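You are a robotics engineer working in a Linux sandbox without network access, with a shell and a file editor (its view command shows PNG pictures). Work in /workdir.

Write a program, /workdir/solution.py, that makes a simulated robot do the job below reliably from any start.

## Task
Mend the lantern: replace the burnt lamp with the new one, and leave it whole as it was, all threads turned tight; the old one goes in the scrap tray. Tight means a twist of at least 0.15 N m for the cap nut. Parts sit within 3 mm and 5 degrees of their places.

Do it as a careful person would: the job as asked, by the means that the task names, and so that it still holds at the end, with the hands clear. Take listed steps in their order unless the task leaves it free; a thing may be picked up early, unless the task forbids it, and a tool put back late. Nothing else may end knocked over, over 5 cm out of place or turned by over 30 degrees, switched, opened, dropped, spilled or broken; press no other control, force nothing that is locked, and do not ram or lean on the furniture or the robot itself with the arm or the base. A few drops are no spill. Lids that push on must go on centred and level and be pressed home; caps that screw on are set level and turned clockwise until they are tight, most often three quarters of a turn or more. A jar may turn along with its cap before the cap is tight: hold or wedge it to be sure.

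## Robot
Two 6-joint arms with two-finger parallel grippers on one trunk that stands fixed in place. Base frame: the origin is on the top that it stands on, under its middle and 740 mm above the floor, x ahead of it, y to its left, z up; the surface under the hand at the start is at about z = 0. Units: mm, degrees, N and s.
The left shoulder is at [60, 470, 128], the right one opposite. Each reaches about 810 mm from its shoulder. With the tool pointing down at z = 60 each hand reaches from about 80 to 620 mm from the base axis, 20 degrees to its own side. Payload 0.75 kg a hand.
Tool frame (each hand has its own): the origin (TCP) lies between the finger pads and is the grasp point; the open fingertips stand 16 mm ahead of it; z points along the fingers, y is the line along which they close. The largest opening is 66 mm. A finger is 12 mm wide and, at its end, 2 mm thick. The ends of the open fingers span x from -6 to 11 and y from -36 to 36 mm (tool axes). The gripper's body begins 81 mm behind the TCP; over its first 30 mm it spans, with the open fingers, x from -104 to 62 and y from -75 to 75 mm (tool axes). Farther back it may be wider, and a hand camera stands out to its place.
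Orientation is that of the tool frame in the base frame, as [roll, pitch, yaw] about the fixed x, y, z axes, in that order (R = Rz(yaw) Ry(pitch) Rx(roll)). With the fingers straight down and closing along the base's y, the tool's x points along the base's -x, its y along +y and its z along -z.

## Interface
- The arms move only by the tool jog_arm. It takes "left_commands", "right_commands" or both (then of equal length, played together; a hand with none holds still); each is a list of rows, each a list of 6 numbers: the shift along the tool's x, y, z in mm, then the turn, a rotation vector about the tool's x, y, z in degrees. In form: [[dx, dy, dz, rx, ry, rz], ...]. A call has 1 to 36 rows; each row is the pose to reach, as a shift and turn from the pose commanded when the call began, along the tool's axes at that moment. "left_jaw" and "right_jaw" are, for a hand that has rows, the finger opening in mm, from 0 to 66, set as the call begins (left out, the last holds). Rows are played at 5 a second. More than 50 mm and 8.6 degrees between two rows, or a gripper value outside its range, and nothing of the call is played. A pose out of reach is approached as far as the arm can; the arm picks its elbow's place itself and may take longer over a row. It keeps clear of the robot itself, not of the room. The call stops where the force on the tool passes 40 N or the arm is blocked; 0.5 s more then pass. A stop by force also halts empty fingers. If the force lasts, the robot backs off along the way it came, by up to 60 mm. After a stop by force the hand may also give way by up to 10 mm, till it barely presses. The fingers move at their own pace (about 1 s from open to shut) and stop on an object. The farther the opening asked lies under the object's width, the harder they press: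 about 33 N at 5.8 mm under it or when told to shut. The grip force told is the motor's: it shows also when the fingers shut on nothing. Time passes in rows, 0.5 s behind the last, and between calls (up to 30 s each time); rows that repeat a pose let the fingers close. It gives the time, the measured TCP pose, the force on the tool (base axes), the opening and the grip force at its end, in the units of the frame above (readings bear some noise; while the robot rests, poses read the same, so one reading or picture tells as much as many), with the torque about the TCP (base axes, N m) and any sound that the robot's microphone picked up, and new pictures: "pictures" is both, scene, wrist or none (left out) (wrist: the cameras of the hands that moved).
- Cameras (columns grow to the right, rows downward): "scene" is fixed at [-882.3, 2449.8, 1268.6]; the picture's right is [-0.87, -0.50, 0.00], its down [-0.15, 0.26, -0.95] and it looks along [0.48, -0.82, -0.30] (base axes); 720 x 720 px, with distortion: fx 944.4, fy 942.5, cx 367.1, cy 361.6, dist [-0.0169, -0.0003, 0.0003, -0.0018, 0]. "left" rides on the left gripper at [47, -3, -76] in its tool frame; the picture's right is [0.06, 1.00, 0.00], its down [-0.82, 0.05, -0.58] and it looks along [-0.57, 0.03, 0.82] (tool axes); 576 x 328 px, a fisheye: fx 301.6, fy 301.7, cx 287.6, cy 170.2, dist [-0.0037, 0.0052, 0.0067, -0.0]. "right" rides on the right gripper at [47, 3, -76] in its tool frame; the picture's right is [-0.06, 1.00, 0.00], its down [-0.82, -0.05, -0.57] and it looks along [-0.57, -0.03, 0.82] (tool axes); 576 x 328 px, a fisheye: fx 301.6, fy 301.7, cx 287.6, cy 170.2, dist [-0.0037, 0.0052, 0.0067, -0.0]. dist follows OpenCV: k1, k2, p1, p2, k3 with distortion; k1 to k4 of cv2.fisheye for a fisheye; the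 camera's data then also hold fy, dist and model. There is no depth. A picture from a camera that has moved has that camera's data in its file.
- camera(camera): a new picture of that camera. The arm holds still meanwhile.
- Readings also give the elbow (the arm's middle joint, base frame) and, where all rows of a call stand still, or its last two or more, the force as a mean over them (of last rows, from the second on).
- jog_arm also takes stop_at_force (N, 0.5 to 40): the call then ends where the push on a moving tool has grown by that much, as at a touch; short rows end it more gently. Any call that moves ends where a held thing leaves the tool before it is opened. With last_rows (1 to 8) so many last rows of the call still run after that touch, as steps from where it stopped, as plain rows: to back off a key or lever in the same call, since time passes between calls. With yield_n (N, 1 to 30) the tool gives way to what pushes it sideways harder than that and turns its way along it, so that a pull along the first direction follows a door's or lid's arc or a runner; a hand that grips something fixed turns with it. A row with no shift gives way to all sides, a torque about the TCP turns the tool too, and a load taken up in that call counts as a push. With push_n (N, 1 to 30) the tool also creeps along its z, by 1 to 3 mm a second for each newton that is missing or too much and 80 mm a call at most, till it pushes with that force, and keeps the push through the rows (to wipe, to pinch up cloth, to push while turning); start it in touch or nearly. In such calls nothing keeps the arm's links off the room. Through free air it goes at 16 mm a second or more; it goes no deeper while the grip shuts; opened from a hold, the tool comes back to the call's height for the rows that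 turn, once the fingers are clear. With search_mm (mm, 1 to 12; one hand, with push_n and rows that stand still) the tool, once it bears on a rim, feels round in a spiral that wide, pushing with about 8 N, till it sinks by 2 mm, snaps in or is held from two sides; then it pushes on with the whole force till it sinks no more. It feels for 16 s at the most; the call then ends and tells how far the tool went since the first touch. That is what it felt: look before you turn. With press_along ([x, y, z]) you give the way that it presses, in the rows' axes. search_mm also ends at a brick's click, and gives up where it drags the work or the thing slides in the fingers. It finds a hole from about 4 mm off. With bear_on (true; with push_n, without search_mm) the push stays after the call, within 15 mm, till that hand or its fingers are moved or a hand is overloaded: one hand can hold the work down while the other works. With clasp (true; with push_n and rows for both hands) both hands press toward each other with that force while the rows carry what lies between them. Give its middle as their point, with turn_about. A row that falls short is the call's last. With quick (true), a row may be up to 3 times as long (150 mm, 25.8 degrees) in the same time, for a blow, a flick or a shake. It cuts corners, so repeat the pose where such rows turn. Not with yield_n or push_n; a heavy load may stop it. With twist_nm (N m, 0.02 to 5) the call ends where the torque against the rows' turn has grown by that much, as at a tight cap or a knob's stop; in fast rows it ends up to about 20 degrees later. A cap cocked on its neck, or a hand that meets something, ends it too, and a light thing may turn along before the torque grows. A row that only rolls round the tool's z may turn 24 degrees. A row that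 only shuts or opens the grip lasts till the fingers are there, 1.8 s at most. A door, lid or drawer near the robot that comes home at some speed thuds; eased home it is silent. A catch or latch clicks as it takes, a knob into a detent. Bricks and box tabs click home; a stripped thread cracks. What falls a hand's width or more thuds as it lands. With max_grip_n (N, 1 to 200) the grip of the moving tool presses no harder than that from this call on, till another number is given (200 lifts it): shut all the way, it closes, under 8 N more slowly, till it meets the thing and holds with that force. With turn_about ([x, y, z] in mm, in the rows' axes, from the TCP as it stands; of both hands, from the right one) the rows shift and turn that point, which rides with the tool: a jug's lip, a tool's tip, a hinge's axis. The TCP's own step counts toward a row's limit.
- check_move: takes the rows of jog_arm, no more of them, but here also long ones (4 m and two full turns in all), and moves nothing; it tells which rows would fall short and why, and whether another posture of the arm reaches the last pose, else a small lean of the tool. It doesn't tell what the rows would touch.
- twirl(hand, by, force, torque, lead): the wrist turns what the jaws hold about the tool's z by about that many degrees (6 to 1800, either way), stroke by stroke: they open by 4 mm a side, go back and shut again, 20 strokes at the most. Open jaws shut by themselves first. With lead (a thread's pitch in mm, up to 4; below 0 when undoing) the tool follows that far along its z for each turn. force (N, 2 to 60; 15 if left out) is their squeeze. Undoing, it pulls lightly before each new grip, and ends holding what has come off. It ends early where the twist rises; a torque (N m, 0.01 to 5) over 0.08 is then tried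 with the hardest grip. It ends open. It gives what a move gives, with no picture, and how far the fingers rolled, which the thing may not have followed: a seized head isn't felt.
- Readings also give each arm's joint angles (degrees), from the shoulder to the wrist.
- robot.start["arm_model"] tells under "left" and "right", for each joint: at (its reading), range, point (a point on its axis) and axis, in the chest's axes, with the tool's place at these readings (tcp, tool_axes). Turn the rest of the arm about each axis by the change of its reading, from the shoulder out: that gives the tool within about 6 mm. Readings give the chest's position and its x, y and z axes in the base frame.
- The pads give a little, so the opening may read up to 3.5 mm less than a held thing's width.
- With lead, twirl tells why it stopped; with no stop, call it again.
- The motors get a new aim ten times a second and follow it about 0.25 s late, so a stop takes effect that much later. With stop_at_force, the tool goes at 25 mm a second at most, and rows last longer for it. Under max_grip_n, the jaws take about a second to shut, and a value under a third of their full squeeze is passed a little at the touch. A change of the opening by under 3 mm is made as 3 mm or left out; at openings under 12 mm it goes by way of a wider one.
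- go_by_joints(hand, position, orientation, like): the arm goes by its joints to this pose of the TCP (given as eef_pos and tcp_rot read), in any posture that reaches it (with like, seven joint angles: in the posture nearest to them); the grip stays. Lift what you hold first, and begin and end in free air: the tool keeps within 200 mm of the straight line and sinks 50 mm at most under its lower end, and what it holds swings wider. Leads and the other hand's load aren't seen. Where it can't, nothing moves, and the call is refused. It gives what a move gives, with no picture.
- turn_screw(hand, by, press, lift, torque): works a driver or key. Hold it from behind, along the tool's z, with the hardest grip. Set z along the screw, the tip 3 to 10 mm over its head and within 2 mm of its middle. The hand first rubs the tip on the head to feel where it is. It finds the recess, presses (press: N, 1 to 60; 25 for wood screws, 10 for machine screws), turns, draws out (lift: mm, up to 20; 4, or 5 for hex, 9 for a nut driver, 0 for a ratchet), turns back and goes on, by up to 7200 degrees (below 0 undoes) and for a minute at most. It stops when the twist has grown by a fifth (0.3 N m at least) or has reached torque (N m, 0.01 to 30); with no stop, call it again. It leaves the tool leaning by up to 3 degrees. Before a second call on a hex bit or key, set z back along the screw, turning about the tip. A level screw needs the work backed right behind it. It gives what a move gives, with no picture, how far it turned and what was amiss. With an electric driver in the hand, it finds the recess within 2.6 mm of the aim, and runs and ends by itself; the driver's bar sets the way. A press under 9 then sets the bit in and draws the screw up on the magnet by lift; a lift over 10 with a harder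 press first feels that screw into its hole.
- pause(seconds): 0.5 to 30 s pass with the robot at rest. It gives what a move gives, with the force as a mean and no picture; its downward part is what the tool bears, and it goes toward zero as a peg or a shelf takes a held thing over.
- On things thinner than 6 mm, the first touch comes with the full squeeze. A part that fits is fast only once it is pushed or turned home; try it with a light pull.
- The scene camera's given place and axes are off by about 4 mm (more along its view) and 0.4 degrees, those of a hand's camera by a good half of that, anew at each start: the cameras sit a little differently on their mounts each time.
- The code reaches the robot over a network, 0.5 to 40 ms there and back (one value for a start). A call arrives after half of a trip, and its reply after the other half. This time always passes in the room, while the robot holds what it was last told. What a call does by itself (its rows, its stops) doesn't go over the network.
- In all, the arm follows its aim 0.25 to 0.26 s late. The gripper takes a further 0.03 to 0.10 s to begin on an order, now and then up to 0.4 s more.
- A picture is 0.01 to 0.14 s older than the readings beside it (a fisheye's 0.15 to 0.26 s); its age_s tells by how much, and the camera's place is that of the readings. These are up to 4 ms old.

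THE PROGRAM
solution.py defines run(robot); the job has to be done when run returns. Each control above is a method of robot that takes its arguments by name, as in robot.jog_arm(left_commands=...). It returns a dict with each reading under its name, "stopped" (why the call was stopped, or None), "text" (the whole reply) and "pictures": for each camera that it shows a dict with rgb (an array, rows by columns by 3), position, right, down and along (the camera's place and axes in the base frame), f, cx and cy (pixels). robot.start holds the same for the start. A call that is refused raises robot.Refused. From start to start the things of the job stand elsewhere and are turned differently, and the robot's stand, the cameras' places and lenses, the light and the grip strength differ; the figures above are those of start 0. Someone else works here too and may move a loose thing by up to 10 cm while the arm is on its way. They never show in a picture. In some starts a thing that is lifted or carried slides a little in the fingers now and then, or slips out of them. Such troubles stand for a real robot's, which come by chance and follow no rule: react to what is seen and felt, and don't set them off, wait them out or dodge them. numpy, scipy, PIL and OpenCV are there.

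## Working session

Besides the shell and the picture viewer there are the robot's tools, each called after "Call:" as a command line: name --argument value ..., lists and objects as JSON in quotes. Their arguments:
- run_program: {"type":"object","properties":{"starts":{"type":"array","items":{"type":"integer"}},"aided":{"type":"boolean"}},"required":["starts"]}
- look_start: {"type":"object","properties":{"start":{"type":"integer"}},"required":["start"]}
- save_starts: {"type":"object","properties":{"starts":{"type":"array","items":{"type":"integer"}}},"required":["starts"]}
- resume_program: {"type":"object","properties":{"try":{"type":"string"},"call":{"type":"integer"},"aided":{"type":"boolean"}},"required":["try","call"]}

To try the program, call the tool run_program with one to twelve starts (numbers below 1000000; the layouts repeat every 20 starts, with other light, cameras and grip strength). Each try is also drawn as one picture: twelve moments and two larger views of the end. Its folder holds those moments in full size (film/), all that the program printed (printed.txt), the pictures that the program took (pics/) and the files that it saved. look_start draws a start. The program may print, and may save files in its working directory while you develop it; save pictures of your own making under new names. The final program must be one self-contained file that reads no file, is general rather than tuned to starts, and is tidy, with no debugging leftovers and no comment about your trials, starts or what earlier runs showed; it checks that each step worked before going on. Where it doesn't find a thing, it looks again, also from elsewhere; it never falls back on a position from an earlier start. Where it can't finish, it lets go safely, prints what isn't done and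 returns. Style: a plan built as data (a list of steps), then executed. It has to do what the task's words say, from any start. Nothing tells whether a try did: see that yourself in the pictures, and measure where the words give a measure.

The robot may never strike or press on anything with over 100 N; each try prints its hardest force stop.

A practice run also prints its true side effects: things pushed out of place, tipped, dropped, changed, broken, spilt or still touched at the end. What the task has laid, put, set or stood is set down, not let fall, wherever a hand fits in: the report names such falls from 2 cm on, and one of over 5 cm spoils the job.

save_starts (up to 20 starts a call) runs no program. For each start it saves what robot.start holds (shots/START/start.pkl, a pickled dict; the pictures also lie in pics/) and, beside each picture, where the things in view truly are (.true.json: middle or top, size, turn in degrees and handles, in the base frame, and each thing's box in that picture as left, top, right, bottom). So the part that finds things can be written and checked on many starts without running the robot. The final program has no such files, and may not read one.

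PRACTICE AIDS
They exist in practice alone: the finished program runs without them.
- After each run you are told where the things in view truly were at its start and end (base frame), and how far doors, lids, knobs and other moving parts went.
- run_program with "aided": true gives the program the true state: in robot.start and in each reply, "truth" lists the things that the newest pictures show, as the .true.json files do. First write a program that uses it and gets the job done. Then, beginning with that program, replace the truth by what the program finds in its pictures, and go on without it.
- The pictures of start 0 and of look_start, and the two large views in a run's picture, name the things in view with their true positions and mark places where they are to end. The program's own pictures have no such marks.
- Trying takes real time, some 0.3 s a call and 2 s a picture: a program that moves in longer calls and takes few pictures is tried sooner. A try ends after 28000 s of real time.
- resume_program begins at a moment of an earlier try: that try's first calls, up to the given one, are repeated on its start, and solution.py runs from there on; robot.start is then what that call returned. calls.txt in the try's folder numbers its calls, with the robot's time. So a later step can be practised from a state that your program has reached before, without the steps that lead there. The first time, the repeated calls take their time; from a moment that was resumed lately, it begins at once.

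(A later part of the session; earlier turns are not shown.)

```bash
cd /workdir && cat dev/p3_arm.py dev/p4_eye.py
```

```text
# ---------------------------------------------------------------- the arm

JOINTS = [0, 1, 3, 4, 5, 6]
STIFFNESS = np.radians([40.0, 112.0, 115.0, 12.0, 43.0, 8.0])  # N m per degree
FRICTION_LAG = np.array([0.19, 0.68, 0.42, 0.18, 0.2, 0.15])  # degrees by which a moving joint trails
STATION, OFFSETS, MOUNT, FLEX = slice(0, 6), slice(6, 12), slice(12, 18), slice(18, 21)
ERROR_MEAN = np.r_[np.zeros(18), 0.0, -0.18, 0.0]
ERROR_SPREAD = np.r_[30, 30, 2, 0.5, 0.5, 10, 0.1, 1.5, 1.5, 5, 2, 1.5, 2.0, 2.0, 3.0, 0.18, 0.18, 0.2,
                     0.04, 0.08, 0.08]
VIEW_NOISE = np.array([0.2, 0.2, 0.2, 0.06, 0.06, 0.06])


class Trouble(Exception):
    """A step did not work."""


def adjoint(matrix):
    """Maps a small step at a pose to the same step at that pose times the matrix."""
    back = matrix[:3, :3].T
    result = np.kron(np.eye(2), back)
    result[:3, 3:] = back @ np.radians(np.cross(np.eye(3), matrix[:3, 3])).T
    return result


class Arm:
    """One arm. Poses are true ones in the board's frame: its errors are learnt from its pictures."""

    def __init__(self, robot, side):
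        self.robot, self.side = robot, side
        model = robot.start["arm_model"][side]
        chest = np.array(robot.start["chest position"])
        self.home = np.array(model["at"])[JOINTS]
        self.limits = np.array(model["range"])[JOINTS]
        self.pivots = np.array(model["point"])[JOINTS] + chest
        self.axes = unit(np.array(model["axis"])[JOINTS])
        self.home_pose = self.pose_in(robot.start)
        picture = robot.start["pictures"][side]
        camera = pose(picture["position"], turn_of(np.c_[picture["right"], picture["down"], picture["along"]]))
        self.given_mount = inverse(self.home_pose) @ camera
        self.foot = upright(*self.pivots[0, :2])
        self.given_station = self.foot
        self.errors, self.doubt = ERROR_MEAN.copy(), np.diag(ERROR_SPREAD ** 2)
        self.sightings, self.mount_sightings = [], []
        self.reply, self.joints, self.command = robot.start, self.home, self.home

    # -- kinematics

    def pose_in(self, reply):
        turn = Rotation.from_euler("xyz", reply[self.side + "_tcp_rot"], degrees=True)
        return pose(reply[self.side + "_eef_pos"], turn.as_rotvec(degrees=True))

    def chain(self, joints):
        """The tool's pose, its step for a degree of each joint, and the joints' axes and pivots."""
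        link, axes, pivots = np.eye(4), np.empty((6, 3)), np.empty((6, 3))
        for index, angle in enumerate(joints - self.home):
            axes[index], pivots[index] = link[:3, :3] @ self.axes[index], carry(link, self.pivots[index])
            turn = pose(turn=self.axes[index] * angle)
            turn[:3, 3] = self.pivots[index] - turn[:3, :3] @ self.pivots[index]
            link = link @ turn
        tool = link @ self.home_pose
        slopes = np.c_[np.radians(np.cross(axes, tool[:3, 3] - pivots)) @ tool[:3, :3], axes @ tool[:3, :3]].T
        return tool, slopes, axes, pivots

    def own_load(self, joints):
        """Rough torques of the links' weight on the three joints that bend under it."""
        tool, _, axes, pivots = self.chain(joints)
        ends = np.vstack([pivots[[1, 2, 4]], tool[:3, 3]])
        middles = (ends[:-1] + ends[1:]) / 2
        load = np.zeros((6, 3))
        for k, joint in enumerate((1, 2, 4)):
            load[joint, k] = np.cross(middles[k:] - ends[k], -0.0087 * UP).sum(0) @ axes[joint]
        return load

    def true_chain(self, joints, load=None):
        load = self.own_load(joints) if load is None else load
        tool, slopes, _, _ = self.chain(joints + self.errors[OFFSETS] + load @ self.errors[FLEX])
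        return self.base @ tool, slopes

    @property
    def base(self):
        return stepped(self.given_station, self.errors[STATION]) @ inverse(self.foot)

    @property
    def mount(self):
        return stepped(self.given_mount, self.errors[MOUNT])

    @property
    def tool(self):
        return self.true_chain(self.joints)[0]

    @property
    def opening(self):
        return self.reply[self.side + "_grip_width"]

    def solve(self, target, joints, chain=None):
        """Joint readings near the given ones that reach the target, or None."""
        for _ in range(40):
            tool, slopes = (chain or self.true_chain)(joints)[:2]
            change = np.linalg.solve(slopes.T @ slopes + 1e-6 * np.eye(6), slopes.T @ step_between(tool, target))
            joints = joints + change * min(1, 20 / max(np.abs(change).max(), 1e-9))
            if np.abs(change).max() < 0.003:
                return joints
        return None

    # -- learning the errors

    def camera_model(self, joints, load):
        tool, slopes = self.true_chain(joints, load)
        camera = tool @ self.mount
        by_joints = adjoint(self.mount) @ slopes
        by_station = adjoint(inverse(self.base @ self.foot) @ camera)
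        return camera, np.c_[by_station, by_joints, np.eye(6), by_joints @ load]

    def camera_belief(self):
        camera, slopes = self.camera_model(self.joints, self.own_load(self.joints))
        return camera, slopes @ self.doubt @ slopes.T + np.diag(VIEW_NOISE ** 2)

    def learn(self, camera, weight, pull):
        """Add what a picture tells of the camera's pose (a quadratic round that pose) and fit anew."""
        soften = np.linalg.inv(np.eye(6) + weight * VIEW_NOISE ** 2)
        self.sightings.append((self.joints, self.own_load(self.joints), camera, soften @ weight, soften @ pull))
        self.refit()

    def refit(self):
        for _ in range(3 if len(self.sightings) < 10 else 1):
            total = np.diag(ERROR_SPREAD ** -2.0)
            push = total @ (ERROR_MEAN - self.errors)
            for joints, load, camera, weight, pull in self.sightings:
                expected, slopes = self.camera_model(joints, load)
                force = pull + weight @ step_between(expected, camera)
                trust = 1 / (1 + force @ np.linalg.solve(weight + 0.01 * np.eye(6), force) / 40)
                trust = trust if len(self.sightings) > 7 else 1
                total += trust * slopes.T @ weight @ slopes
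                push += trust * slopes.T @ force
            for mount, weight in self.mount_sightings:
                total[MOUNT, MOUNT] += weight
                push[MOUNT] += weight @ step_between(self.mount, mount)
            self.doubt = np.linalg.inv(total)
            self.errors = self.errors + self.doubt @ push

    # -- moving

    def take(self, reply):
        self.reply = reply
        rough = np.array(reply[self.side + "_joint angles"])[JOINTS]
        fine = self.solve(self.pose_in(reply), rough, self.chain)
        self.joints = rough if fine is None or np.abs(fine - rough).max() > 1 else fine
        return reply

    def felt_lag(self):
        """How far each joint's command lies ahead of it, reckoned from the motors' torque."""
        _, _, axes, pivots = self.chain(self.joints)
        force = self.reply.get(self.side + "_mean force", self.reply[self.side + "_contact_force"])
        torques = np.r_[np.cross(axes[:3], pivots[4] - pivots[:3]) @ force / 1000,
                        axes[3:] @ self.reply[self.side + "_torque"]]
        return -torques / STIFFNESS

    def play(self, commands, jaw=None, **options):
        """Send a row for each set of joint commands."""
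        for first in range(0, len(commands), 36):
            batch = commands[first:first + 36]
            origin = self.chain(self.command)[0]
            arguments = {self.side + "_commands": [step_between(origin, self.chain(c)[0]).tolist() for c in batch]}
            if jaw is not None:
                arguments[self.side + "_jaw"] = float(jaw)
            reply = self.take(self.robot.jog_arm(**arguments, **options))
            self.command = batch[-1]
            if reply["stopped"] or "out of reach" in reply["text"]:
                self.command = self.joints + self.felt_lag()
                break
        return reply

    def in_free_air(self):
        """With nothing touched, no command can lie farther off than friction allows."""
        lag = self.command - self.joints
        lag = lag + np.array([0, 0.25, 0.25, 0, 0.25, 0]) * (self.felt_lag() - lag)
        self.command = self.joints + np.clip(lag, -1.2 * FRICTION_LAG, 1.2 * FRICTION_LAG)

    def route(self, targets, pace):
        """Joint readings along straight lines through the targets, eased at both ends of each."""
        joints, path = self.joints, []
        for target in targets:
            start = self.true_chain(joints)[0]
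            lean = Rotation.align_vectors([target[:3, 2]], [start[:3, 2]])[0].as_rotvec(degrees=True)
            shift = target[:3, 3] - start[:3, 3]
            unrolled = pose(target[:3, 3], lean) @ pose(turn=turn_of(start))
            end = self.solve(unrolled, joints)
            if end is None:
                raise Trouble("a place is out of the arm's reach")
            sense = np.sign(self.axes[5] @ self.home_pose[:3, 2])
            roll = sense * (wrapped(end[5] + sense * step_between(unrolled, target)[5]) - end[5])
            count = int(np.ceil(1.3 * max(length(shift) / pace, (length(lean) + abs(roll)) / 7.0, 0.1)))
            for share in np.arange(1, count + 1) / count:
                share -= 0.3 * np.sin(2 * np.pi * share) / (2 * np.pi)
                between = pose(start[:3, 3] + share * shift, share * lean) @ pose(turn=turn_of(start))
                joints = self.solve(between @ upright(yaw=share * roll), joints)
                if joints is None or np.any(joints < self.limits[:, 0]) or np.any(joints > self.limits[:, 1]):
                    raise Trouble("a way is out of the arm's reach")
                path.append(joints)
        return path

    def led(self, path):
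        """Commands that run ahead of the path by each joint's lag."""
        moves = np.diff([self.joints] + path, axis=0)
        return [joints + FRICTION_LAG * np.clip(move / 0.08, -1, 1) for joints, move in zip(path, moves)]

    def travel(self, *targets, pace=35.0, **options):
        path = self.route(targets, pace)
        commands = self.led(path)
        reply = self.play(commands + [commands[-1], path[-1]], **options)
        self.in_free_air()
        return reply

    def settle(self, target, across=0.3, along=1.2, tries=8):
        """Close in on a pose in free air. The big joints stick, so the wrist takes the last bit."""
        weights = np.array([1, 1, 1, 0.7, 0.7, 1])
        for _ in range(tries):
            tool, slopes = self.true_chain(self.joints)
            error = step_between(tool, target)
            if length(error[:2]) < across and abs(error[2]) < along and length(error[3:]) < 0.5 + across:
                break
            change = np.linalg.solve(slopes, error)
            used = np.abs(change) >= np.array([0.12, 0.25, 0.1 * along, 0, 0, 0])
            for _ in range(2):
                change[:] = 0
                change[used] = np.linalg.lstsq(slopes[:, used] * weights[:, None], error * weights, rcond=None)[0]
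                used[2] |= abs((error - slopes @ change)[2]) > 0.7 * along
            goal = self.joints + change
            push = goal + FRICTION_LAG * np.clip(change / 0.03, -1, 1)
            self.play([push, push, push, goal])
            self.in_free_air()

    def grip(self, jaw, **options):
        self.play([self.command] * 3, jaw=jaw, **options)
        return self.opening

    def picture(self):
        return self.robot.camera(camera=self.side)["pictures"][self.side]


def pointing_down(x, y, z, yaw=0.0):
    """The tool's pose with the fingers down; at yaw 0 its camera looks along x."""
    return upright(x, y, z, yaw) @ pose(turn=(0, 180, 0))


def fit(view, scene, used, beliefs, reaches):
    """Shift the camera and the doubtful bodies till the used bodies' edges lie on the picture's.

    beliefs maps the view (first) and each doubtful body to its expected pose and covariance.
    Returns each body's (share of outline found, amount in sight), and the picture's weight and pull on the camera.
    """
    movers = list(beliefs)
    size = 6 * len(movers)
    prior = np.zeros((size, size))
    for k, mover in enumerate(movers):
        prior[6 * k:6 * k + 6, 6 * k:6 * k + 6] = np.linalg.inv(beliefs[mover][1])
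    scores = {}
    for reach in reaches:
        outlines = {body: view.outline(body, scene) for body in used}
        outlines = {body: outline for body, outline in outlines.items() if len(outline[0])}
        scale, scores = max(0.5, reach / 5), {body: (0.0, 0.0) for body in used}
        for turn in range(6):
            if turn % 3 == 0:
                matches = {body: view.match(carry(body.place, points), normals, paints, reach)
                           for body, (points, normals, paints, _) in outlines.items()}
            weight, pull = np.zeros((size, size)), np.zeros(size)
            for body, (points, normals, paints, density) in outlines.items():
                found, quality = matches[body]
                errors, by_camera, by_body = view.misfit(body, points, normals, found)
                slopes = np.hstack([by_camera if m is view else by_body * (m is body) for m in movers])
                clear = paints[0] != paints[1]
                trust = density * quality * np.where(clear, 1, 0.5 * (reach <= 6)) / (4 * scale ** 2 + 4 * errors ** 2)
                weight += slopes.T @ (slopes * trust[:, None])
                pull += slopes.T @ (trust * errors)
                amount = density[clear].sum()
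                scores[body] = ((density * quality)[clear & (np.abs(errors) < 1.3)].sum() / max(amount, 1), amount)
            back = prior @ np.concatenate([step_between(m.place, beliefs[m][0]) for m in movers])
            change = np.linalg.solve(weight + prior, pull + back)
            for k, mover in enumerate(movers):
                mover.place = stepped(mover.place, change[6 * k:6 * k + 6])
    pull, back = pull - weight @ change, back - prior @ change
    shared = weight[:6, 6:] @ np.linalg.inv((weight + prior)[6:, 6:])
    return scores, weight[:6, :6] - shared @ weight[6:, :6], pull[:6] - shared @ (pull + back)[6:]


def spread(across, height, tilt, yaw):
    return np.diag(np.array([across, across, height, tilt, tilt, yaw], float) ** 2)


def sight_fingers(arm, picture):
    """Learn where the camera sits on the hand from the outline of the empty fingers."""
    view, given = View(picture, arm.mount), arm.given_mount
    shares = np.linspace(0.15, 0.85, 11)[:, None]
    lines = np.vstack([(FINGER_LINES + (0, arm.opening / 2, 0)) * (1, side, 1) for side in (-1, 1)])
    points = np.vstack([a + shares * (b - a) for a, b in lines])
    ahead = points + 0.1 * np.repeat(unit(lines[:, 1] - lines[:, 0]), len(shares), 0)
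    inside = np.sign(points) * (0, arm.opening / 2 + 8, 0) + (0, 0, -12)
    hand, prior = Body("hand", [], np.eye(4)), np.diag(ERROR_SPREAD[MOUNT] ** -2.0)
    for reach in (22, 16, 10, 5, 3, 3):
        pixels = view.pixels(points)
        normals = unit(view.pixels(ahead) - pixels)[:, ::-1] * (1, -1)
        normals *= np.sign(((pixels - view.pixels(inside)) * normals).sum(1))[:, None]
        found, quality = view.match(points, normals, np.tile([[DARK], [-1]], len(points)), reach)
        outer, inner = sample(view.rgb, np.array([found + 3 * normals, found - 3 * normals])).mean(2)
        for _ in range(3):
            errors, slopes, _ = view.misfit(hand, points, normals, found)
            trust = quality * ramp(outer - inner, 20, 50) / (max(0.5, reach / 6) ** 2 + errors ** 2)
            weight = slopes.T @ (slopes * trust[:, None])
            pull = slopes.T @ (trust * errors) + prior @ step_between(view.place, given)
            view.place = stepped(view.place, np.linalg.solve(weight + prior, pull))
    if (trust > 2).sum() > 24:
        arm.mount_sightings.append((view.place, weight / 2))
        arm.refit()
```

```bash
cd /workdir && cat dev/x_model.py dev/x_dbg.py dev/x_act.py
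```

```text
def board_shapes():
    table = Block(WOOD, (-300, 300), (-700, 700), (-10, 13.9), 1e4)
    table.points = table.tangents = np.zeros((0, 3))
    shapes = [table, Block(GREY, (-104.4, 222.7), (-427.7, 427.7), (13.9, 14), 10), Block(WOOD, (-74.8, -35.2), (-144.8, -105.2), (14, 25.6))]
    for side in (-1, 1):
        for span in ((-68.3, -39), (-11.6, 11.6), (39, 68.3)):
            wall = (side * 60.8, side * 68.3)
            shapes += [Block(WOOD, wall, span, (14, 22.2)), Block(WOOD, span, wall, (14, 22.2))]
    return shapes
RODS=[(0,48),(0,-48)]
def ring_shapes():
    return ([Turned(GREEN,[(22.9,11),(56,11),(64.8,1.8),(57.5,13.8),(27.4,13.8),(27.4,38.9),(22.9,38.9),(22.9,11)],soft=(0,1,7))]+[Turned(GREEN,[(6.9,13.8),(6.9,38.9),(4.25,38.9)],at=a) for a in RODS]+[Turned(-1,[(4.25,38.9),(0,38.9)],at=a,soft=(0,)) for a in RODS])
def hood_shapes():
    return [Turned(GREEN,[(0,1.9),(70.6,1.9),(63.4,13.9),(29.8,13.9),(12.9,27.6),(12.9,44.9),(0,50)])]+[Turned(-1,[(3.8,13.92),(0,13.92)],at=a) for a in RODS]
def nut_shapes():
    return [Turned(BRASS,[(0,0),(6.6,0),(6.6,9),(11,9),(11,21.9),(10,22.8),(0,22.8)])]
def lamp_shapes(a,b):
    return [Turned(a,[(0,9),(11.25,9),(11.25,61.8),(10.2,63),(7,63)]),Turned(b,[(7,63),(0,63)],soft=(0,))]
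def make_world():
    W=[Body('board',board_shapes(),upright()),
       Body('base',[Block(GREEN,(-58.9,58.9),(-58.9,58.9),(14,31.6)),Turned(GREEN,[(56,30),(56,40),(0,40)],soft=(0,1))]+[Turned(STEEL,[(2.9,40),(2.9,124.7),(2,126),(0,126)],at=a) for a in RODS],upright()),
       Body('ring1',ring_shapes(),upright(z=45)),Body('ring2',ring_shapes(),upright(z=73)),Body('hood',hood_shapes(),upright(z=101)),
       Body('nutA',nut_shapes(),upright(0,48,115)),Body('nutB',nut_shapes(),upright(0,-48,115)),
       Body('tube',[Turned(WHITE,[(18.3,0),(21.9,0),(21.9,70.8),(18.3,70.8),(18.3,0)],soft=(0,4))],upright(-10.2,238.6,14)),
       Body('burnt',lamp_shapes(WOOD,STEEL),upright(0,0,33.6)),
       Body('lamp',lamp_shapes(WHITE,BRASS),upright(-55,-125,19.3))]
    return {b.name:b for b in W}
import pickle, traceback, base64, zlib
np.set_printoptions(precision=2, suppress=True, linewidth=250)
LOG=[]; SHOTS=[]; _f=open('dbg.txt','w')
def say(*a): print('#%d'%len(LOG),*a,file=_f,flush=True)
class Spy:
    def __init__(s,r): s._r=r; s.start=r.start; s.Refused=r.Refused; s.truth=r.start.get('truth')
    def __getattr__(s,n):
        def f(**kw):
            res=getattr(s._r,n)(**kw); LOG.append((n,kw,{k:v for k,v in res.items() if k!='pictures'}))
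            if res.get('pictures') and res.get('truth'): s.truth=res['truth']
            extra=[l for l in res['text'].split('\n') if not l.startswith(('left_','right_','chest','time_s','left joints allow','right joints allow','taken'))]
            if extra: say('   >>',n,' | '.join(extra))
            return res
        return f
def dump():
    pickle.dump(LOG,open('log.pkl','wb')); pickle.dump(SHOTS,open('shots.pkl','wb'))
def p6(T): return np.r_[T[:3,3],np.degrees(np.arcsin(T[:2,2]))*np.sign(T[2,2]),np.degrees(np.arctan2(-T[0,1],T[1,1]))]
def state(arm,tag=''):
    r=arm.reply; say(tag,'t',r['time_s'],'tool',p6(arm.tool),'F',r['left_contact_force'],'T',r['left_torque'],'w',r['left_grip_width'],r['left_finger_force'],'lag',arm.command-arm.joints)
def look(arm,W,tag,used=None,free={},reaches=(6,3),learn=True):
    pic=arm.picture()
    if tag=='cal' and len(arm.mount_sightings)<3: sight_fingers(arm,pic)
    cam,cov=arm.camera_belief(); v=View(pic,cam); v.hide_fingers(arm.mount,arm.opening,3)
    used=[W[k] for k in (used or W)]
    sc,w,p=fit(v,list(W.values()),used,{v:(cam,cov),**{W[k]:(W[k].place,c) for k,c in free.items()}},reaches)
    if learn: arm.learn(v.place,w,p)
    say('look',len(SHOTS),tag,step_between(cam,v.place),{b.name:(round(float(a),2),int(n)) for b,(a,n) in sc.items() if n>3},*[(k,p6(W[k].place)) for k in free])
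    SHOTS.append(dict(tag=tag,pic=pic,place=v.place,model=arm.camera_belief()[0],mount=arm.mount,opening=arm.opening,joints=arm.joints,truth=arm.robot.truth,call=len(LOG),
        bodies={k:b.place for k,b in W.items()},arm={k:(list(x) if isinstance(x,list) else x) for k,x in vars(arm).items() if k not in('robot','reply')}))
    return v
def start_aided(robot):
    arm=Arm(robot,'left'); right=Arm(robot,'right')
    right.travel(pointing_down(250,-420,260))
    L=[t['centre'] for t in robot.start['truth'] if t['name']=='lantern hood'][0]
    arm.given_station=upright(-L[0],-L[1])@arm.foot; W=make_world()
    for i,(yaw,x,y,z) in enumerate([(0,-70,0,260),(0,-100,-90,170),(70,-30,-70,200),(0,-90,60,170),(-60,-60,110,150),(-130,80,90,200),(-90,0,90,230)]):
        T=pointing_down(x,y,z,yaw); arm.travel(*([pointing_down(x,y,max(z,200),yaw)] if z<200 else []),T); arm.play([arm.command])
        look(arm,W,'cal',reaches=(30,30,20,12,6,3) if i<1 else (12,6,3))
        if z<200: arm.travel(pointing_down(x,y,200,yaw))
    say(arm.errors); return arm,W
def run(robot):
    try: experiment(Spy(robot))
    except Exception: say(traceback.format_exc()); print(traceback.format_exc()[-600:])
    finally: dump()
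def resumed(robot,run,index):
    import glob
    d=glob.glob(f'/workdir/runs/{run}_*')[0]; s=pickle.load(open(d+'/shots.pkl','rb'))[index]; LOG.extend(pickle.load(open(d+'/log.pkl','rb'))[:s['call']])
    arm=Arm.__new__(Arm); vars(arm).update(s['arm']); arm.robot=robot; arm.reply=[r for n,k,r in LOG if 'left_eef_pos' in r][-1]
    W=make_world()
    for k in W: W[k].place=s['bodies'].get(k,W[k].place)
    return arm,W
def roll_to(arm,angle,pace=23.0,**kw):
    c=arm.command.copy(); n=int(np.ceil(abs(angle-c[5])/pace)) or 1
    return arm.play([np.r_[c[:5],a] for a in np.linspace(c[5],angle,n+1)[1:]],**kw)
def lift_cmd(arm,h):
    return arm.solve(raised(arm.tool,h),arm.joints)-arm.joints
def at(arm,x,y,z):
    T=arm.tool; return pointing_down(x,y,z,np.degrees(np.arctan2(-T[0,1],T[1,1])))
def tr(robot,*names):
    say('   truth',[(t['name'],t['centre'],t['yaw'],t['tilt'])+((t['size'],) if not names else ()) for t in robot.truth if 'centre' in t and (any(n in t['name'] for n in names) if names else not any(n in t['name'] for n in ('leaflet','board','tray','nut','hood','new')))])
def unscrew(arm,W,robot,name,x,y,z,width,strokes=16,pitch=1.0):
    roll_to(arm,-160)
    for i in range(strokes):
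        arm.settle(at(arm,x,y,z+i*pitch*.9),across=0.8)
        arm.grip(0); z0=arm.tool[2,3]
        if i==0:
            for k in range(3): roll_to(arm,arm.command[5]+3); state(arm,'break')
        roll_to(arm,160); z1=arm.tool[2,3]
        c=arm.command.copy(); up=c+lift_cmd(arm,10 if i>=6 else 0); arm.play([up,up]); z2=arm.tool[2,3]; say('stroke',i,np.array([z0,z1,z2]),arm.opening,arm.reply['left_contact_force'],p6(arm.tool))
        if z2-z1>3.5 and arm.reply['left_contact_force'][2]>-7.5: return True
        arm.play([c]); arm.grip(width+9); arm.in_free_air(); roll_to(arm,-160)
    return False

def nuts_off(arm,W,robot):
    for name,y,spot in (('nutA',48,(-75,110)),('nutB',-48,(-15,110))):
        arm.travel(pointing_down(0,y,200,-90),pointing_down(0,y,175,-90),jaw=32)
        look(arm,W,'above nut',free={name:spread(1,.3,.1,.01)})
        T=pointing_down(0,y,139,-90); arm.travel(T,pace=8)
        if not unscrew(arm,W,robot,name,0,y,139,22): raise Trouble('nut')
        arm.travel(raised(arm.tool,40),pace=10); arm.travel(pointing_down(*spot,190,-90),pointing_down(*spot,50,-90))
        arm.travel(pointing_down(*spot,34,-90),pace=4); state(arm,'down'); arm.grip(40)
        arm.travel(pointing_down(*spot,80,-90)); W[name].place=upright(*spot,14); look(arm,W,'nut down',free={name:spread(3,.3,.1,.01)},reaches=(12,6,3)); tr(robot,'nut')
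        arm.travel(pointing_down(*spot,200,-90))
def survey(arm,W,tag,x,y,z,used=('board',),yaws=(0,-45,-90,-150),back=(15,40)):
    for k,yaw in enumerate(yaws):
        b=back[k%len(back)]; d=np.radians(yaw)
        try: arm.travel(pointing_down(x-b*np.cos(d),y-b*np.sin(d),z,yaw),jaw=66)
        except Trouble as e: say(e); continue
        arm.play([arm.command]); look(arm,W,tag,used=used)
def force_cmd(arm,F,M=(0,0,0)):
    tool,slopes=arm.true_chain(arm.joints); R=tool[:3,:3]
    return (np.degrees(slopes[:3].T@(R.T@np.array(F,float)))/1000+slopes[3:].T@(R.T@np.array(M,float)))/np.radians([76,290,205,14,23,6])

def leaning(x,y,z,yaw,tilt): return upright(x,y,z,yaw)@pose(turn=(0,-tilt,0))@pointing_down(0,0,0)
def rstate(arm,tag=''):
    r=arm.reply; say(tag,'R tool',p6(arm.tool),'F',r['right_contact_force'],'T',r['right_torque'],'w',r['right_grip_width'],r['right_finger_force'],'lag',arm.command-arm.joints,arm.joints)
def ramp_to(arm,c,n,**kw): return arm.play(list(np.linspace(arm.command,c,n+1)[1:]),**kw)
def in_hand(arm,W,name,grip,tag):
    W[name].place=arm.tool@grip; look(arm,W,tag,used=[name],free={name:spread(1,1,2,3 if name in('hood','ring2') else .01)},learn=False)
    v=SHOTS[-1]; g=arm.mount@inverse(v['place'])@W[name].place; say('  in hand',step_between(grip,g)); return g
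def peck(arm,depth,n=5):
    tool,sl=arm.true_chain(arm.joints); c=arm.command.copy(); c[1]=arm.joints[1]+depth/sl[2,1]+.5
    return arm.play(list(np.linspace(arm.command,c,n+1)[1:])+[c])
def enter(arm,W,robot,name,grip,goal,gaps,tn,hover=True):
    T=goal@inverse(grip)
    if hover: arm.travel(raised(T,gaps[0][0]+12)); arm.play([arm.command]); grip=in_hand(arm,W,name,grip,'hover')
    for gap,dx,dy in gaps:
      T=upright(dx,dy)@goal@inverse(grip)
      for k in range(5):
        arm.travel(raised(T,gap+4),pace=5); arm.settle(raised(T,gap+2.5),across=.4); say('settled',p6(arm.tool@grip)); arm.picture(); tr(robot,tn)
        peck(arm,8); state(arm,'peck'); say('part',p6(arm.tool@grip)); arm.picture(); tr(robot,tn)
        if arm.tool[2,3]<T[2,3]+gap-2.5: break
    arm.travel(raised(T,-2),pace=5); state(arm,'down'); say('part',p6(arm.tool@grip)); look(arm,W,'in',used=['board']); tr(robot,tn)
    return T
def press(arm,f,n=4): return ramp_to(arm,arm.joints+force_cmd(arm,(0,0,-f)),n)
def pick(arm,W,name,h,jaw,yawfree=.01):
    p=W[name].place; T=p@pointing_down(0,0,h,-90); arm.travel(raised(T,170-T[2,3]),raised(T,45),jaw=jaw); arm.play([arm.command])
    look(arm,W,'before',used=['board',name],free={name:spread(3,.2,.1,yawfree)},reaches=(12,6,3)); T=W[name].place@pointing_down(0,0,h,-90)
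    arm.travel(T,pace=8); arm.settle(T,across=.6); arm.grip(0); state(arm,'picked '+name); g=inverse(arm.tool)@W[name].place
    arm.travel(raised(T,20),pace=6); return in_hand(arm,W,name,g,'lifted')
```

```bash
cd /workdir && for f in e6 e7 e11 e12 e13 e14 off mont; do echo "#### $f"; cat dev/$f.py; done; cat dev/mk.sh dev/d.sh
```

```text
#### e6
def experiment(robot):
    try: say(len(open('/workdir/NOTES.md').read()))
    except Exception as e: say(e)
    arm,W=start_aided(robot)
    nuts_off(arm,W,robot)
    survey(arm,W,'no nuts',0,0,180)
    arm.travel(pointing_down(0,0,180,-90),jaw=45); T=pointing_down(0,0,143,-90); arm.travel(T,pace=8); arm.settle(T,across=.6); arm.grip(0); state(arm,'hood')
    look(arm,W,'hood gripped',used=['board'])
    for h in (10,20,30,45):
        arm.travel(raised(T,h),pace=6); state(arm,'hood up')
    W['hood'].place=arm.tool@inverse(T)@W['hood'].place; look(arm,W,'hood up',used=['board']); tr(robot,'hood'); tr(robot)
    P=pointing_down(110,340,143-87,-90)
    arm.travel(raised(P,130),raised(P,15)); arm.travel(raised(P,-4),pace=4); state(arm,'hood down'); arm.grip(50); arm.travel(raised(P,50)); W['hood'].place=upright(110,340,14)
    survey(arm,W,'hood parked',110,340,100); tr(robot,'hood')
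    arm.travel(raised(P,130))
    survey(arm,W,'no hood',0,0,160,yaws=(-150,-90,-45,0,45,90)); tr(robot)
#### e7
def experiment(robot):
    arm,W=resumed(robot,'008',26)
    arm.travel(pointing_down(0,0,160,-90),jaw=66); T=pointing_down(0,0,110,-90); arm.settle(raised(T,25),across=1); arm.travel(T,pace=8); arm.settle(T,across=.6); arm.grip(0); state(arm,'ring')
    look(arm,W,'ring gripped',used=['board'])
    for h in (10,20,30,40,50,65):
        arm.travel(raised(T,h),pace=6); state(arm,'ring up')
    W['ring2'].place=arm.tool@inverse(T)@W['ring2'].place; look(arm,W,'ring up',used=['board']); tr(robot)
    P=pointing_down(110,190,110-59,-90)
    arm.travel(raised(P,130),raised(P,15)); arm.travel(raised(P,-4),pace=4); state(arm,'ring down'); arm.grip(66); arm.travel(raised(P,50)); W['ring2'].place=upright(110,190,14)
    survey(arm,W,'ring parked',110,190,100); tr(robot)
    arm.travel(raised(P,130))
    survey(arm,W,'no ring',0,0,155,yaws=(45,0,-150,-90)); tr(robot)
    T=pointing_down(0,0,108,-90); arm.travel(raised(T,25)); arm.settle(raised(T,25),across=1); arm.travel(T,pace=8); arm.settle(T,across=.6); arm.grip(0,max_grip_n=12); state(arm,'tube')
    look(arm,W,'tube gripped',used=['board'])
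    for h in (10,20,40,60,100):
        arm.travel(raised(T,h),pace=6); state(arm,'tube up')
    look(arm,W,'tube up',used=['board']); tr(robot)
    P=pointing_down(-10,240,108-26.5,-90)
    arm.travel(raised(P,130),raised(P,15)); arm.travel(raised(P,-4),pace=4); state(arm,'tube down'); arm.grip(66,max_grip_n=200); arm.travel(raised(P,50))
    survey(arm,W,'tube parked',-10,240,125); tr(robot)
    arm.travel(raised(P,100))
    survey(arm,W,'no tube',0,0,155,yaws=(45,0,-150,-90)); tr(robot)
    arm.travel(pointing_down(0,0,155,-90),jaw=32); T=pointing_down(0,0,102,-90); arm.travel(raised(T,25)); arm.settle(raised(T,25),across=1); look(arm,W,'over lamp',used=['board'])
#### e11
def experiment(robot):
    arm,W=resumed(robot,'009',20); W['nutB'].place=upright(-7,100.4,14); W['ring2'].place=upright(108,188,14); W['hood'].place=upright(108.2,337.9,14)
    robot.start=pickle.load(open('/workdir/shots/4/start.pkl','rb')); right=Arm(robot,'right'); right.take(arm.reply); right.command=right.joints+right.felt_lag()
    right.given_station=arm.base@right.foot
    arm.travel(pointing_down(0,0,200,-90),pointing_down(0,150,220,-90))
    U=['board','base','ring1','lamp']
    for i,T in enumerate([leaning(-20,-170,230,90,0),leaning(30,-130,150,110,10),leaning(-90,-80,160,50,15),leaning(0,-130,135,90,30),leaning(0,-100,115,90,50)]):
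        right.travel(T); right.play([right.command]); look(right,W,'cal',used=U,reaches=(30,30,20,12,6,3) if i<2 else (12,6,3))
    say(right.errors)
    H=leaning(0,-54,81,90,50); right.travel(H@upright(z=-30),jaw=30); right.play([right.command]); look(right,W,'near',used=U)
    right.travel(H,pace=8); right.settle(H,across=1.2,along=2); rstate(right,'at'); right.grip(0); rstate(right,'gripped'); look(right,W,'hold',used=U,learn=False)
    T=pointing_down(0,0,99,45); arm.travel(raised(T,100),raised(T,30)); arm.travel(T,pace=8); arm.settle(T,across=0.6); arm.grip(0,max_grip_n=200); state(arm,'gripped')
    rc=right.command.copy(); ramp_to(right,right.joints+force_cmd(right,(0,13,-20)),8); rstate(right,'press'); look(right,W,'press',used=U,learn=False); tr(robot,'burnt','base')
    c=arm.command.copy(); T=arm.tool; q=arm.joints
    for h in range(4,50,3):
        r=arm.play([c+arm.solve(raised(T,h),q)-q]*2); state(arm,'pull %d'%h); arm.picture(); tr(robot,'burnt','base')
        if 'pop' in r['text'] or r['stopped']: break
    rstate(right,'after'); ramp_to(right,rc,8); rstate(right,'eased'); right.grip(30); right.in_free_air(); rstate(right,'open'); look(right,W,'after',used=U,learn=False); tr(robot,'burnt','base')
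    right.travel(H@upright(z=-60),leaning(0,-200,200,90,30),leaning(-40,-450,260,60,0))
    arm.in_free_air(); arm.travel(at(arm,0,0,215),pace=15); look(arm,W,'lamp up',used=['board']); tr(robot,'burnt')
    P=leaning(-15,-245,78,-60,40)
    arm.travel(raised(P,130),raised(P,30)); look(arm,W,'over tray',used=['board']); tr(robot,'burnt')
    for h in (10,5,0,-4,-8):
        arm.travel(raised(P,h),pace=5); state(arm,'tray')
    look(arm,W,'in tray',used=['board']); tr(robot,'burnt')
    arm.grip(40); arm.travel(raised(P,40)); look(arm,W,'in tray',used=['board']); tr(robot,'burnt'); arm.travel(raised(P,130)); W['burnt'].place=upright(-25,-260,0)
    survey(arm,W,'socket',0,0,150,yaws=(-90,-45,0),back=(-25,))
    arm.travel(pointing_down(-55,-125,150,-90),jaw=34); T=pointing_down(-55,-125,85,-90); arm.travel(raised(T,25)); arm.play([arm.command]); look(arm,W,'over new',used=['board','lamp'],free={'lamp':spread(1,.3,1,.01)}); tr(robot,'new')
#### e12
def experiment(robot):
    arm,W=resumed(robot,'017',16)
    def find_base():
        arm.travel(pointing_down(0,20,165,-90),jaw=66); arm.play([arm.command]); look(arm,W,'base',used=['board','base','ring1'],free={'base':spread(1,.1,.1,1),'ring1':spread(1,.1,.1,1)}); tr(robot,'base','ring','lamp','tube','hood')
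    arm.travel(raised(arm.tool,60)); find_base()
    g=pick(arm,W,'lamp',66,34); arm.travel(raised(arm.tool,110),pointing_down(0,0,215,-90))
    T=enter(arm,W,robot,'lamp',g,raised(W['base'].place,33.6),9,'new')
    for f in (6,10,14,18,22,26,30):
        r=press(arm,f); state(arm,'press %d'%f); arm.picture(); tr(robot,'new')
    press(arm,-8,8); state(arm,'pull'); press(arm,0); arm.grip(30); arm.in_free_air(); arm.travel(raised(T,70),pace=10); W['lamp'].place=raised(W['base'].place,33.6); find_base()
    g=pick(arm,W,'tube',67,60); arm.travel(raised(arm.tool,115),pointing_down(0,0,215,-90))
    T=enter(arm,W,robot,'tube',g,raised(W['ring1'].place,40.5-45),43.5,'tube'); press(arm,6); state(arm,'press'); press(arm,0); arm.grip(54); arm.in_free_air(); arm.travel(raised(T,60),pace=10); W['tube'].place=raised(W['base'].place,40.5); find_base()
    g=pick(arm,W,'ring2',37,66,5); arm.travel(raised(arm.tool,115),pointing_down(0,0,185,-90))
    T=enter(arm,W,robot,'ring2',g,raised(W['base'].place,73),42,'ring'); press(arm,6); state(arm,'press'); press(arm,0); arm.grip(64); arm.in_free_air(); arm.travel(raised(T,60),pace=10); W['ring2'].place=raised(W['base'].place,73); find_base()
    g=pick(arm,W,'hood',42,45,5); arm.travel(raised(arm.tool,115),pointing_down(0,0,190,-90))
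    T=enter(arm,W,robot,'hood',g,raised(W['base'].place,101),14,'hood'); press(arm,6); state(arm,'press'); press(arm,0); arm.grip(40); arm.in_free_air(); arm.travel(raised(T,60),pace=10); W['hood'].place=raised(W['base'].place,101)
    look(arm,W,'hood on',free={'base':spread(1,.1,.1,1),'hood':spread(1,.1,.1,1)})
    g=pick(arm,W,'nutA',24,36); arm.travel(raised(arm.tool,135),pointing_down(0,48,190,-90))
    T=enter(arm,W,robot,'nutA',g,W['base'].place@upright(0,48,121),5,'nut')
#### e13
def experiment(robot):
    arm,W=resumed(robot,'018',13); g=inverse(arm.tool)@W['ring2'].place
    def find_base():
        arm.travel(pointing_down(0,20,165,-90),jaw=66); arm.play([arm.command]); look(arm,W,'base',used=['board','base','ring1','ring2','tube'],free={k:spread(1,.1,.1,1) for k in('base','ring2','tube')}); tr(robot,'base','ring')
    T=enter(arm,W,robot,'ring2',g,raised(W['base'].place,73),[(42,0,0),(27.5,.3,-.9)],'ring',False); press(arm,6); state(arm,'press'); press(arm,0); arm.grip(64); arm.in_free_air(); arm.travel(raised(T,60),pace=10); W['ring2'].place=raised(W['base'].place,73); find_base()
    g=pick(arm,W,'hood',42,45,5); arm.travel(raised(arm.tool,115),pointing_down(0,0,190,-90))
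    T=enter(arm,W,robot,'hood',g,raised(W['base'].place,101),[(14,0,0)],'hood'); press(arm,6); state(arm,'press'); press(arm,0); arm.grip(40); arm.in_free_air(); arm.travel(raised(T,60),pace=10); W['hood'].place=raised(W['base'].place,101)
    look(arm,W,'hood on',free={'base':spread(1,.1,.1,1),'hood':spread(1,.1,.1,1)})
    g=pick(arm,W,'nutA',24,36); arm.travel(raised(arm.tool,135),pointing_down(0,48,190,-90))
    T=enter(arm,W,robot,'nutA',g,W['base'].place@upright(0,48,121),[(5,0,0)],'nut')
    x,y=carry(W['base'].place,(0,48,0))[:2]
    press(arm,0); roll_to(arm,160)
    for i in range(10):
        press(arm,4,2); z0=arm.tool[2,3]
        for a in (80,0,-80,-160):
            r=roll_to(arm,a,pace=20); state(arm,'turn')
            if abs(r['left_torque'][2])>.4: break
        z1=arm.tool[2,3]; press(arm,0,2); arm.grip(30); arm.in_free_air(); roll_to(arm,160); look(arm,W,'stroke',used=['board']); tr(robot,'nut')
        if abs(r['left_torque'][2])>.4 or i==5: break
        arm.settle(at(arm,x,y,144-(i+1)*.89),across=.8); arm.grip(0)
#### e14
def experiment(robot):
    arm,W=resumed(robot,'019',16)
    x,y=carry(W['base'].place,(0,48,0))[:2]
    arm.settle(at(arm,x,y,138.5),across=.8); arm.grip(0)
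    for a in [0,-60,-100,-115]+list(range(-120,-171,-5)):
        r=roll_to(arm,a,pace=20); state(arm,'turn %d'%a); arm.picture(); tr(robot,'nut','base')
    roll_to(arm,arm.joints[5]); arm.grip(30); arm.in_free_air(); roll_to(arm,100); arm.settle(at(arm,x,y,138),across=.8); arm.grip(0); look(arm,W,'regrip',used=['board'])
    for a in list(range(98,76,-2))+list(range(72,20,-6)):
        r=roll_to(arm,a,pace=20); state(arm,'turn %d'%a); arm.picture(); tr(robot,'nut','base')
        if r['stopped']: break
#### off
# offline: load code + tools;  shots(run) -> views with bodies
exec(open('/workdir/dev/ba.py').read())
exec(open('/workdir/dev/p3_arm.py').read()); exec(open('/workdir/dev/p4_eye.py').read()); exec(open('/workdir/dev/x_model.py').read())
import glob
def shots(run): return pickle.load(open(glob.glob(f'/workdir/runs/{run}*')[0]+'/shots.pkl','rb'))
def rebuild(s,margin=4):
    v=View(s['pic'],s['place']); v.hide_fingers(s['mount'],s['opening'],margin); W=make_world()
    W={k:b for k,b in W.items() if k in s['bodies']}
    for k in W: W[k].place=s['bodies'][k]
    return v,W
def raw(s,sc=1.5,text=''):
    im=cv2.resize(s['pic']['rgb'][::-1,::-1,::-1].copy(),None,fx=sc,fy=sc,interpolation=cv2.INTER_CUBIC); cv2.putText(im,text+' '+s['tag'],(4,14),0,.5,(0,255,255)); return im
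if __name__=='__main__' and len(sys.argv)>4:
    S=shots(sys.argv[1]); mode=sys.argv[2]; sc=float(sys.argv[3]); ims=[]
    for i in map(int,sys.argv[4:]):
        if mode=='raw': ims.append(raw(S[i],sc,str(i)))
        else: v,W=rebuild(S[i]); ims.append(draw(v,list(W.values()),sc,text=f"{i} {S[i]['tag']}"))
    sheet(ims,min(len(ims),max(1,int(3.05/sc))))
#### mont
import sys, cv2, numpy as np
# usage: mont.py out cols scale files...   (hand pictures are turned by 180 degrees)
out, cols, sc = sys.argv[1], int(sys.argv[2]), float(sys.argv[3])
ims = []
for f in sys.argv[4:]:
    im = cv2.imread(f)
    if im.shape[:2] == (328, 576): im = im[::-1, ::-1].copy()
    im = cv2.resize(im, None, fx=sc, fy=sc, interpolation=cv2.INTER_CUBIC if sc > 1 else cv2.INTER_AREA)
    cv2.putText(im, f.split('/')[-1][:-4], (4, 14), 0, 0.5, (0, 255, 255), 1)
    ims.append(im)
h = max(i.shape[0] for i in ims); w = max(i.shape[1] for i in ims)
ims = [np.pad(i, ((0, h - i.shape[0]), (0, w - i.shape[1]), (0, 0))) for i in ims]
while len(ims) % cols: ims.append(ims[0] * 0)
cv2.imwrite(out, np.vstack([np.hstack(ims[i:i + cols]) for i in range(0, len(ims), cols)]))
cd /workdir; cat dev/p1_geom.py dev/p2_view.py dev/p3_arm.py dev/p4_eye.py dev/x_model.py dev/x_dbg.py "$@" > solution.py
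d=$(ls -d /workdir/runs/${1:-}* | tail -1); echo $d; tr -s ' ' < $d/dbg.txt | sed "s/{'board.*}//" | cut -c1-${2:-200}
```

View /workdir/start0/pics/000_left.png

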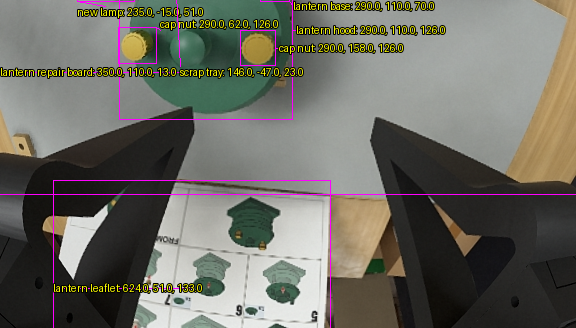

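View /workdir/start0/pics/000_scene.png

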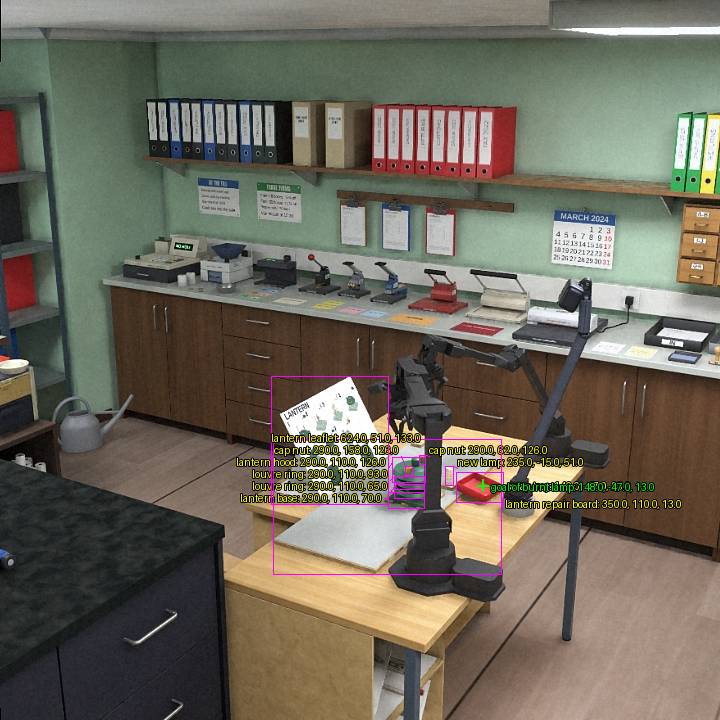

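```bash
cd /workdir && ls runs/020_start4 runs/019_start4 runs/019_start4/film shots/0 shots/0/pics; cat runs/020_start4/printed.txt | tail -30; tail -5 runs/020_start4/calls.txt; cat shots/0/pics/000_left.true.json | head -80
```

```text
runs/019_start4:
calls.txt
dbg.txt
film
film.png
log.pkl
pics
printed.txt
shots.pkl
solution.py

runs/019_start4/film:
00_641s.png
01_675s.png
02_675s.png
03_712s.png
04_750s.png
05_792s.png
06_792s.png
07_834s.png
08_878s.png
09_924s.png
10_924s.png
11_949s.png

runs/020_start4:
calls.txt
dbg.txt
film
film.png
log.pkl
pics
printed.txt
shots.pkl
solution.py

shots/0:
pics
start.pkl

shots/0/pics:
000_left.json
000_left.png
000_left.true.json
000_right.json
000_right.png
000_right.true.json
000_scene.json
000_scene.png
000_scene.true.json
712 984.0 s camera
713 984.7 s jog_arm
714 984.7 s camera
715 985.5 s jog_arm
716 985.5 s camera
{"time_s": 0.0, "things": [{"name": "louvre ring", "centre": [290.0, 110.0, 65.0], "size": [130.0, 130.0, 39.0], "yaw": -90.0, "tilt": 0, "foot_top_z": [45.0, 84.0]}, {"name": "louvre ring", "centre": [290.0, 110.0, 93.0], "size": [130.0, 130.0, 39.0], "yaw": -90.0, "tilt": 0, "foot_top_z": [73.0, 112.0]}, {"name": "lantern hood", "centre": [290.0, 110.0, 126.0], "size": [142.0, 142.0, 50.0], "yaw": -90.0, "tilt": 0, "foot_top_z": [101.0, 151.0], "box": [119, -53, 292, 119]}, {"name": "new lamp", "centre": [235.0, -15.0, 51.0], "size": [23.0, 23.0, 63.0], "yaw": -90.0, "tilt": 0, "foot_top_z": [19.0, 82.0], "box": [77, -40, 134, 1]}, {"name": "cap nut", "centre": [290.0, 158.0, 126.0], "size": [22.0, 22.0, 22.0], "yaw": -90.0, "tilt": 0, "foot_top_z": [115.0, 137.0], "box": [240, 30, 275, 65]}, {"name": "cap nut", "centre": [290.0, 62.0, 126.0], "size": [22.0, 22.0, 22.0], "yaw": -90.0, "tilt": 0, "foot_top_z":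 [115.0, 137.0], "box": [118, 27, 156, 63]}, {"name": "scrap tray", "top": [148.0, -47.0, 13.0], "size": [100.0, 100.0], "yaw": 82.0}, {"name": "lantern base", "centre": [290.0, 110.0, 70.0], "size": [120.0, 120.0, 112.0], "yaw": -90.0, "tilt": 0, "foot_top_z": [14.0, 126.0], "box": [260, -31, 289, 1]}, {"name": "lantern repair board", "centre": [350.0, 110.0, 13.0], "size": [860.0, 330.0, 26.0], "yaw": -90.0, "tilt": 0, "foot_top_z": [0.0, 26.0], "box": [-60, -48, 586, 194]}, {"name": "scrap tray", "centre": [146.0, -47.0, 23.0], "size": [110.0, 110.0, 28.0], "yaw": 82.0, "tilt": 8, "foot_top_z": [0.0, 45.0], "box": [12, -165, 176, -6]}, {"name": "lantern leaflet", "centre": [624.0, 51.0, 133.0], "size": [420.0, 193.0, 265.0], "yaw": -89.0, "tilt": 0, "foot_top_z": [0.0, 265.0], "box": [53, 180, 330, 398]}]}
```

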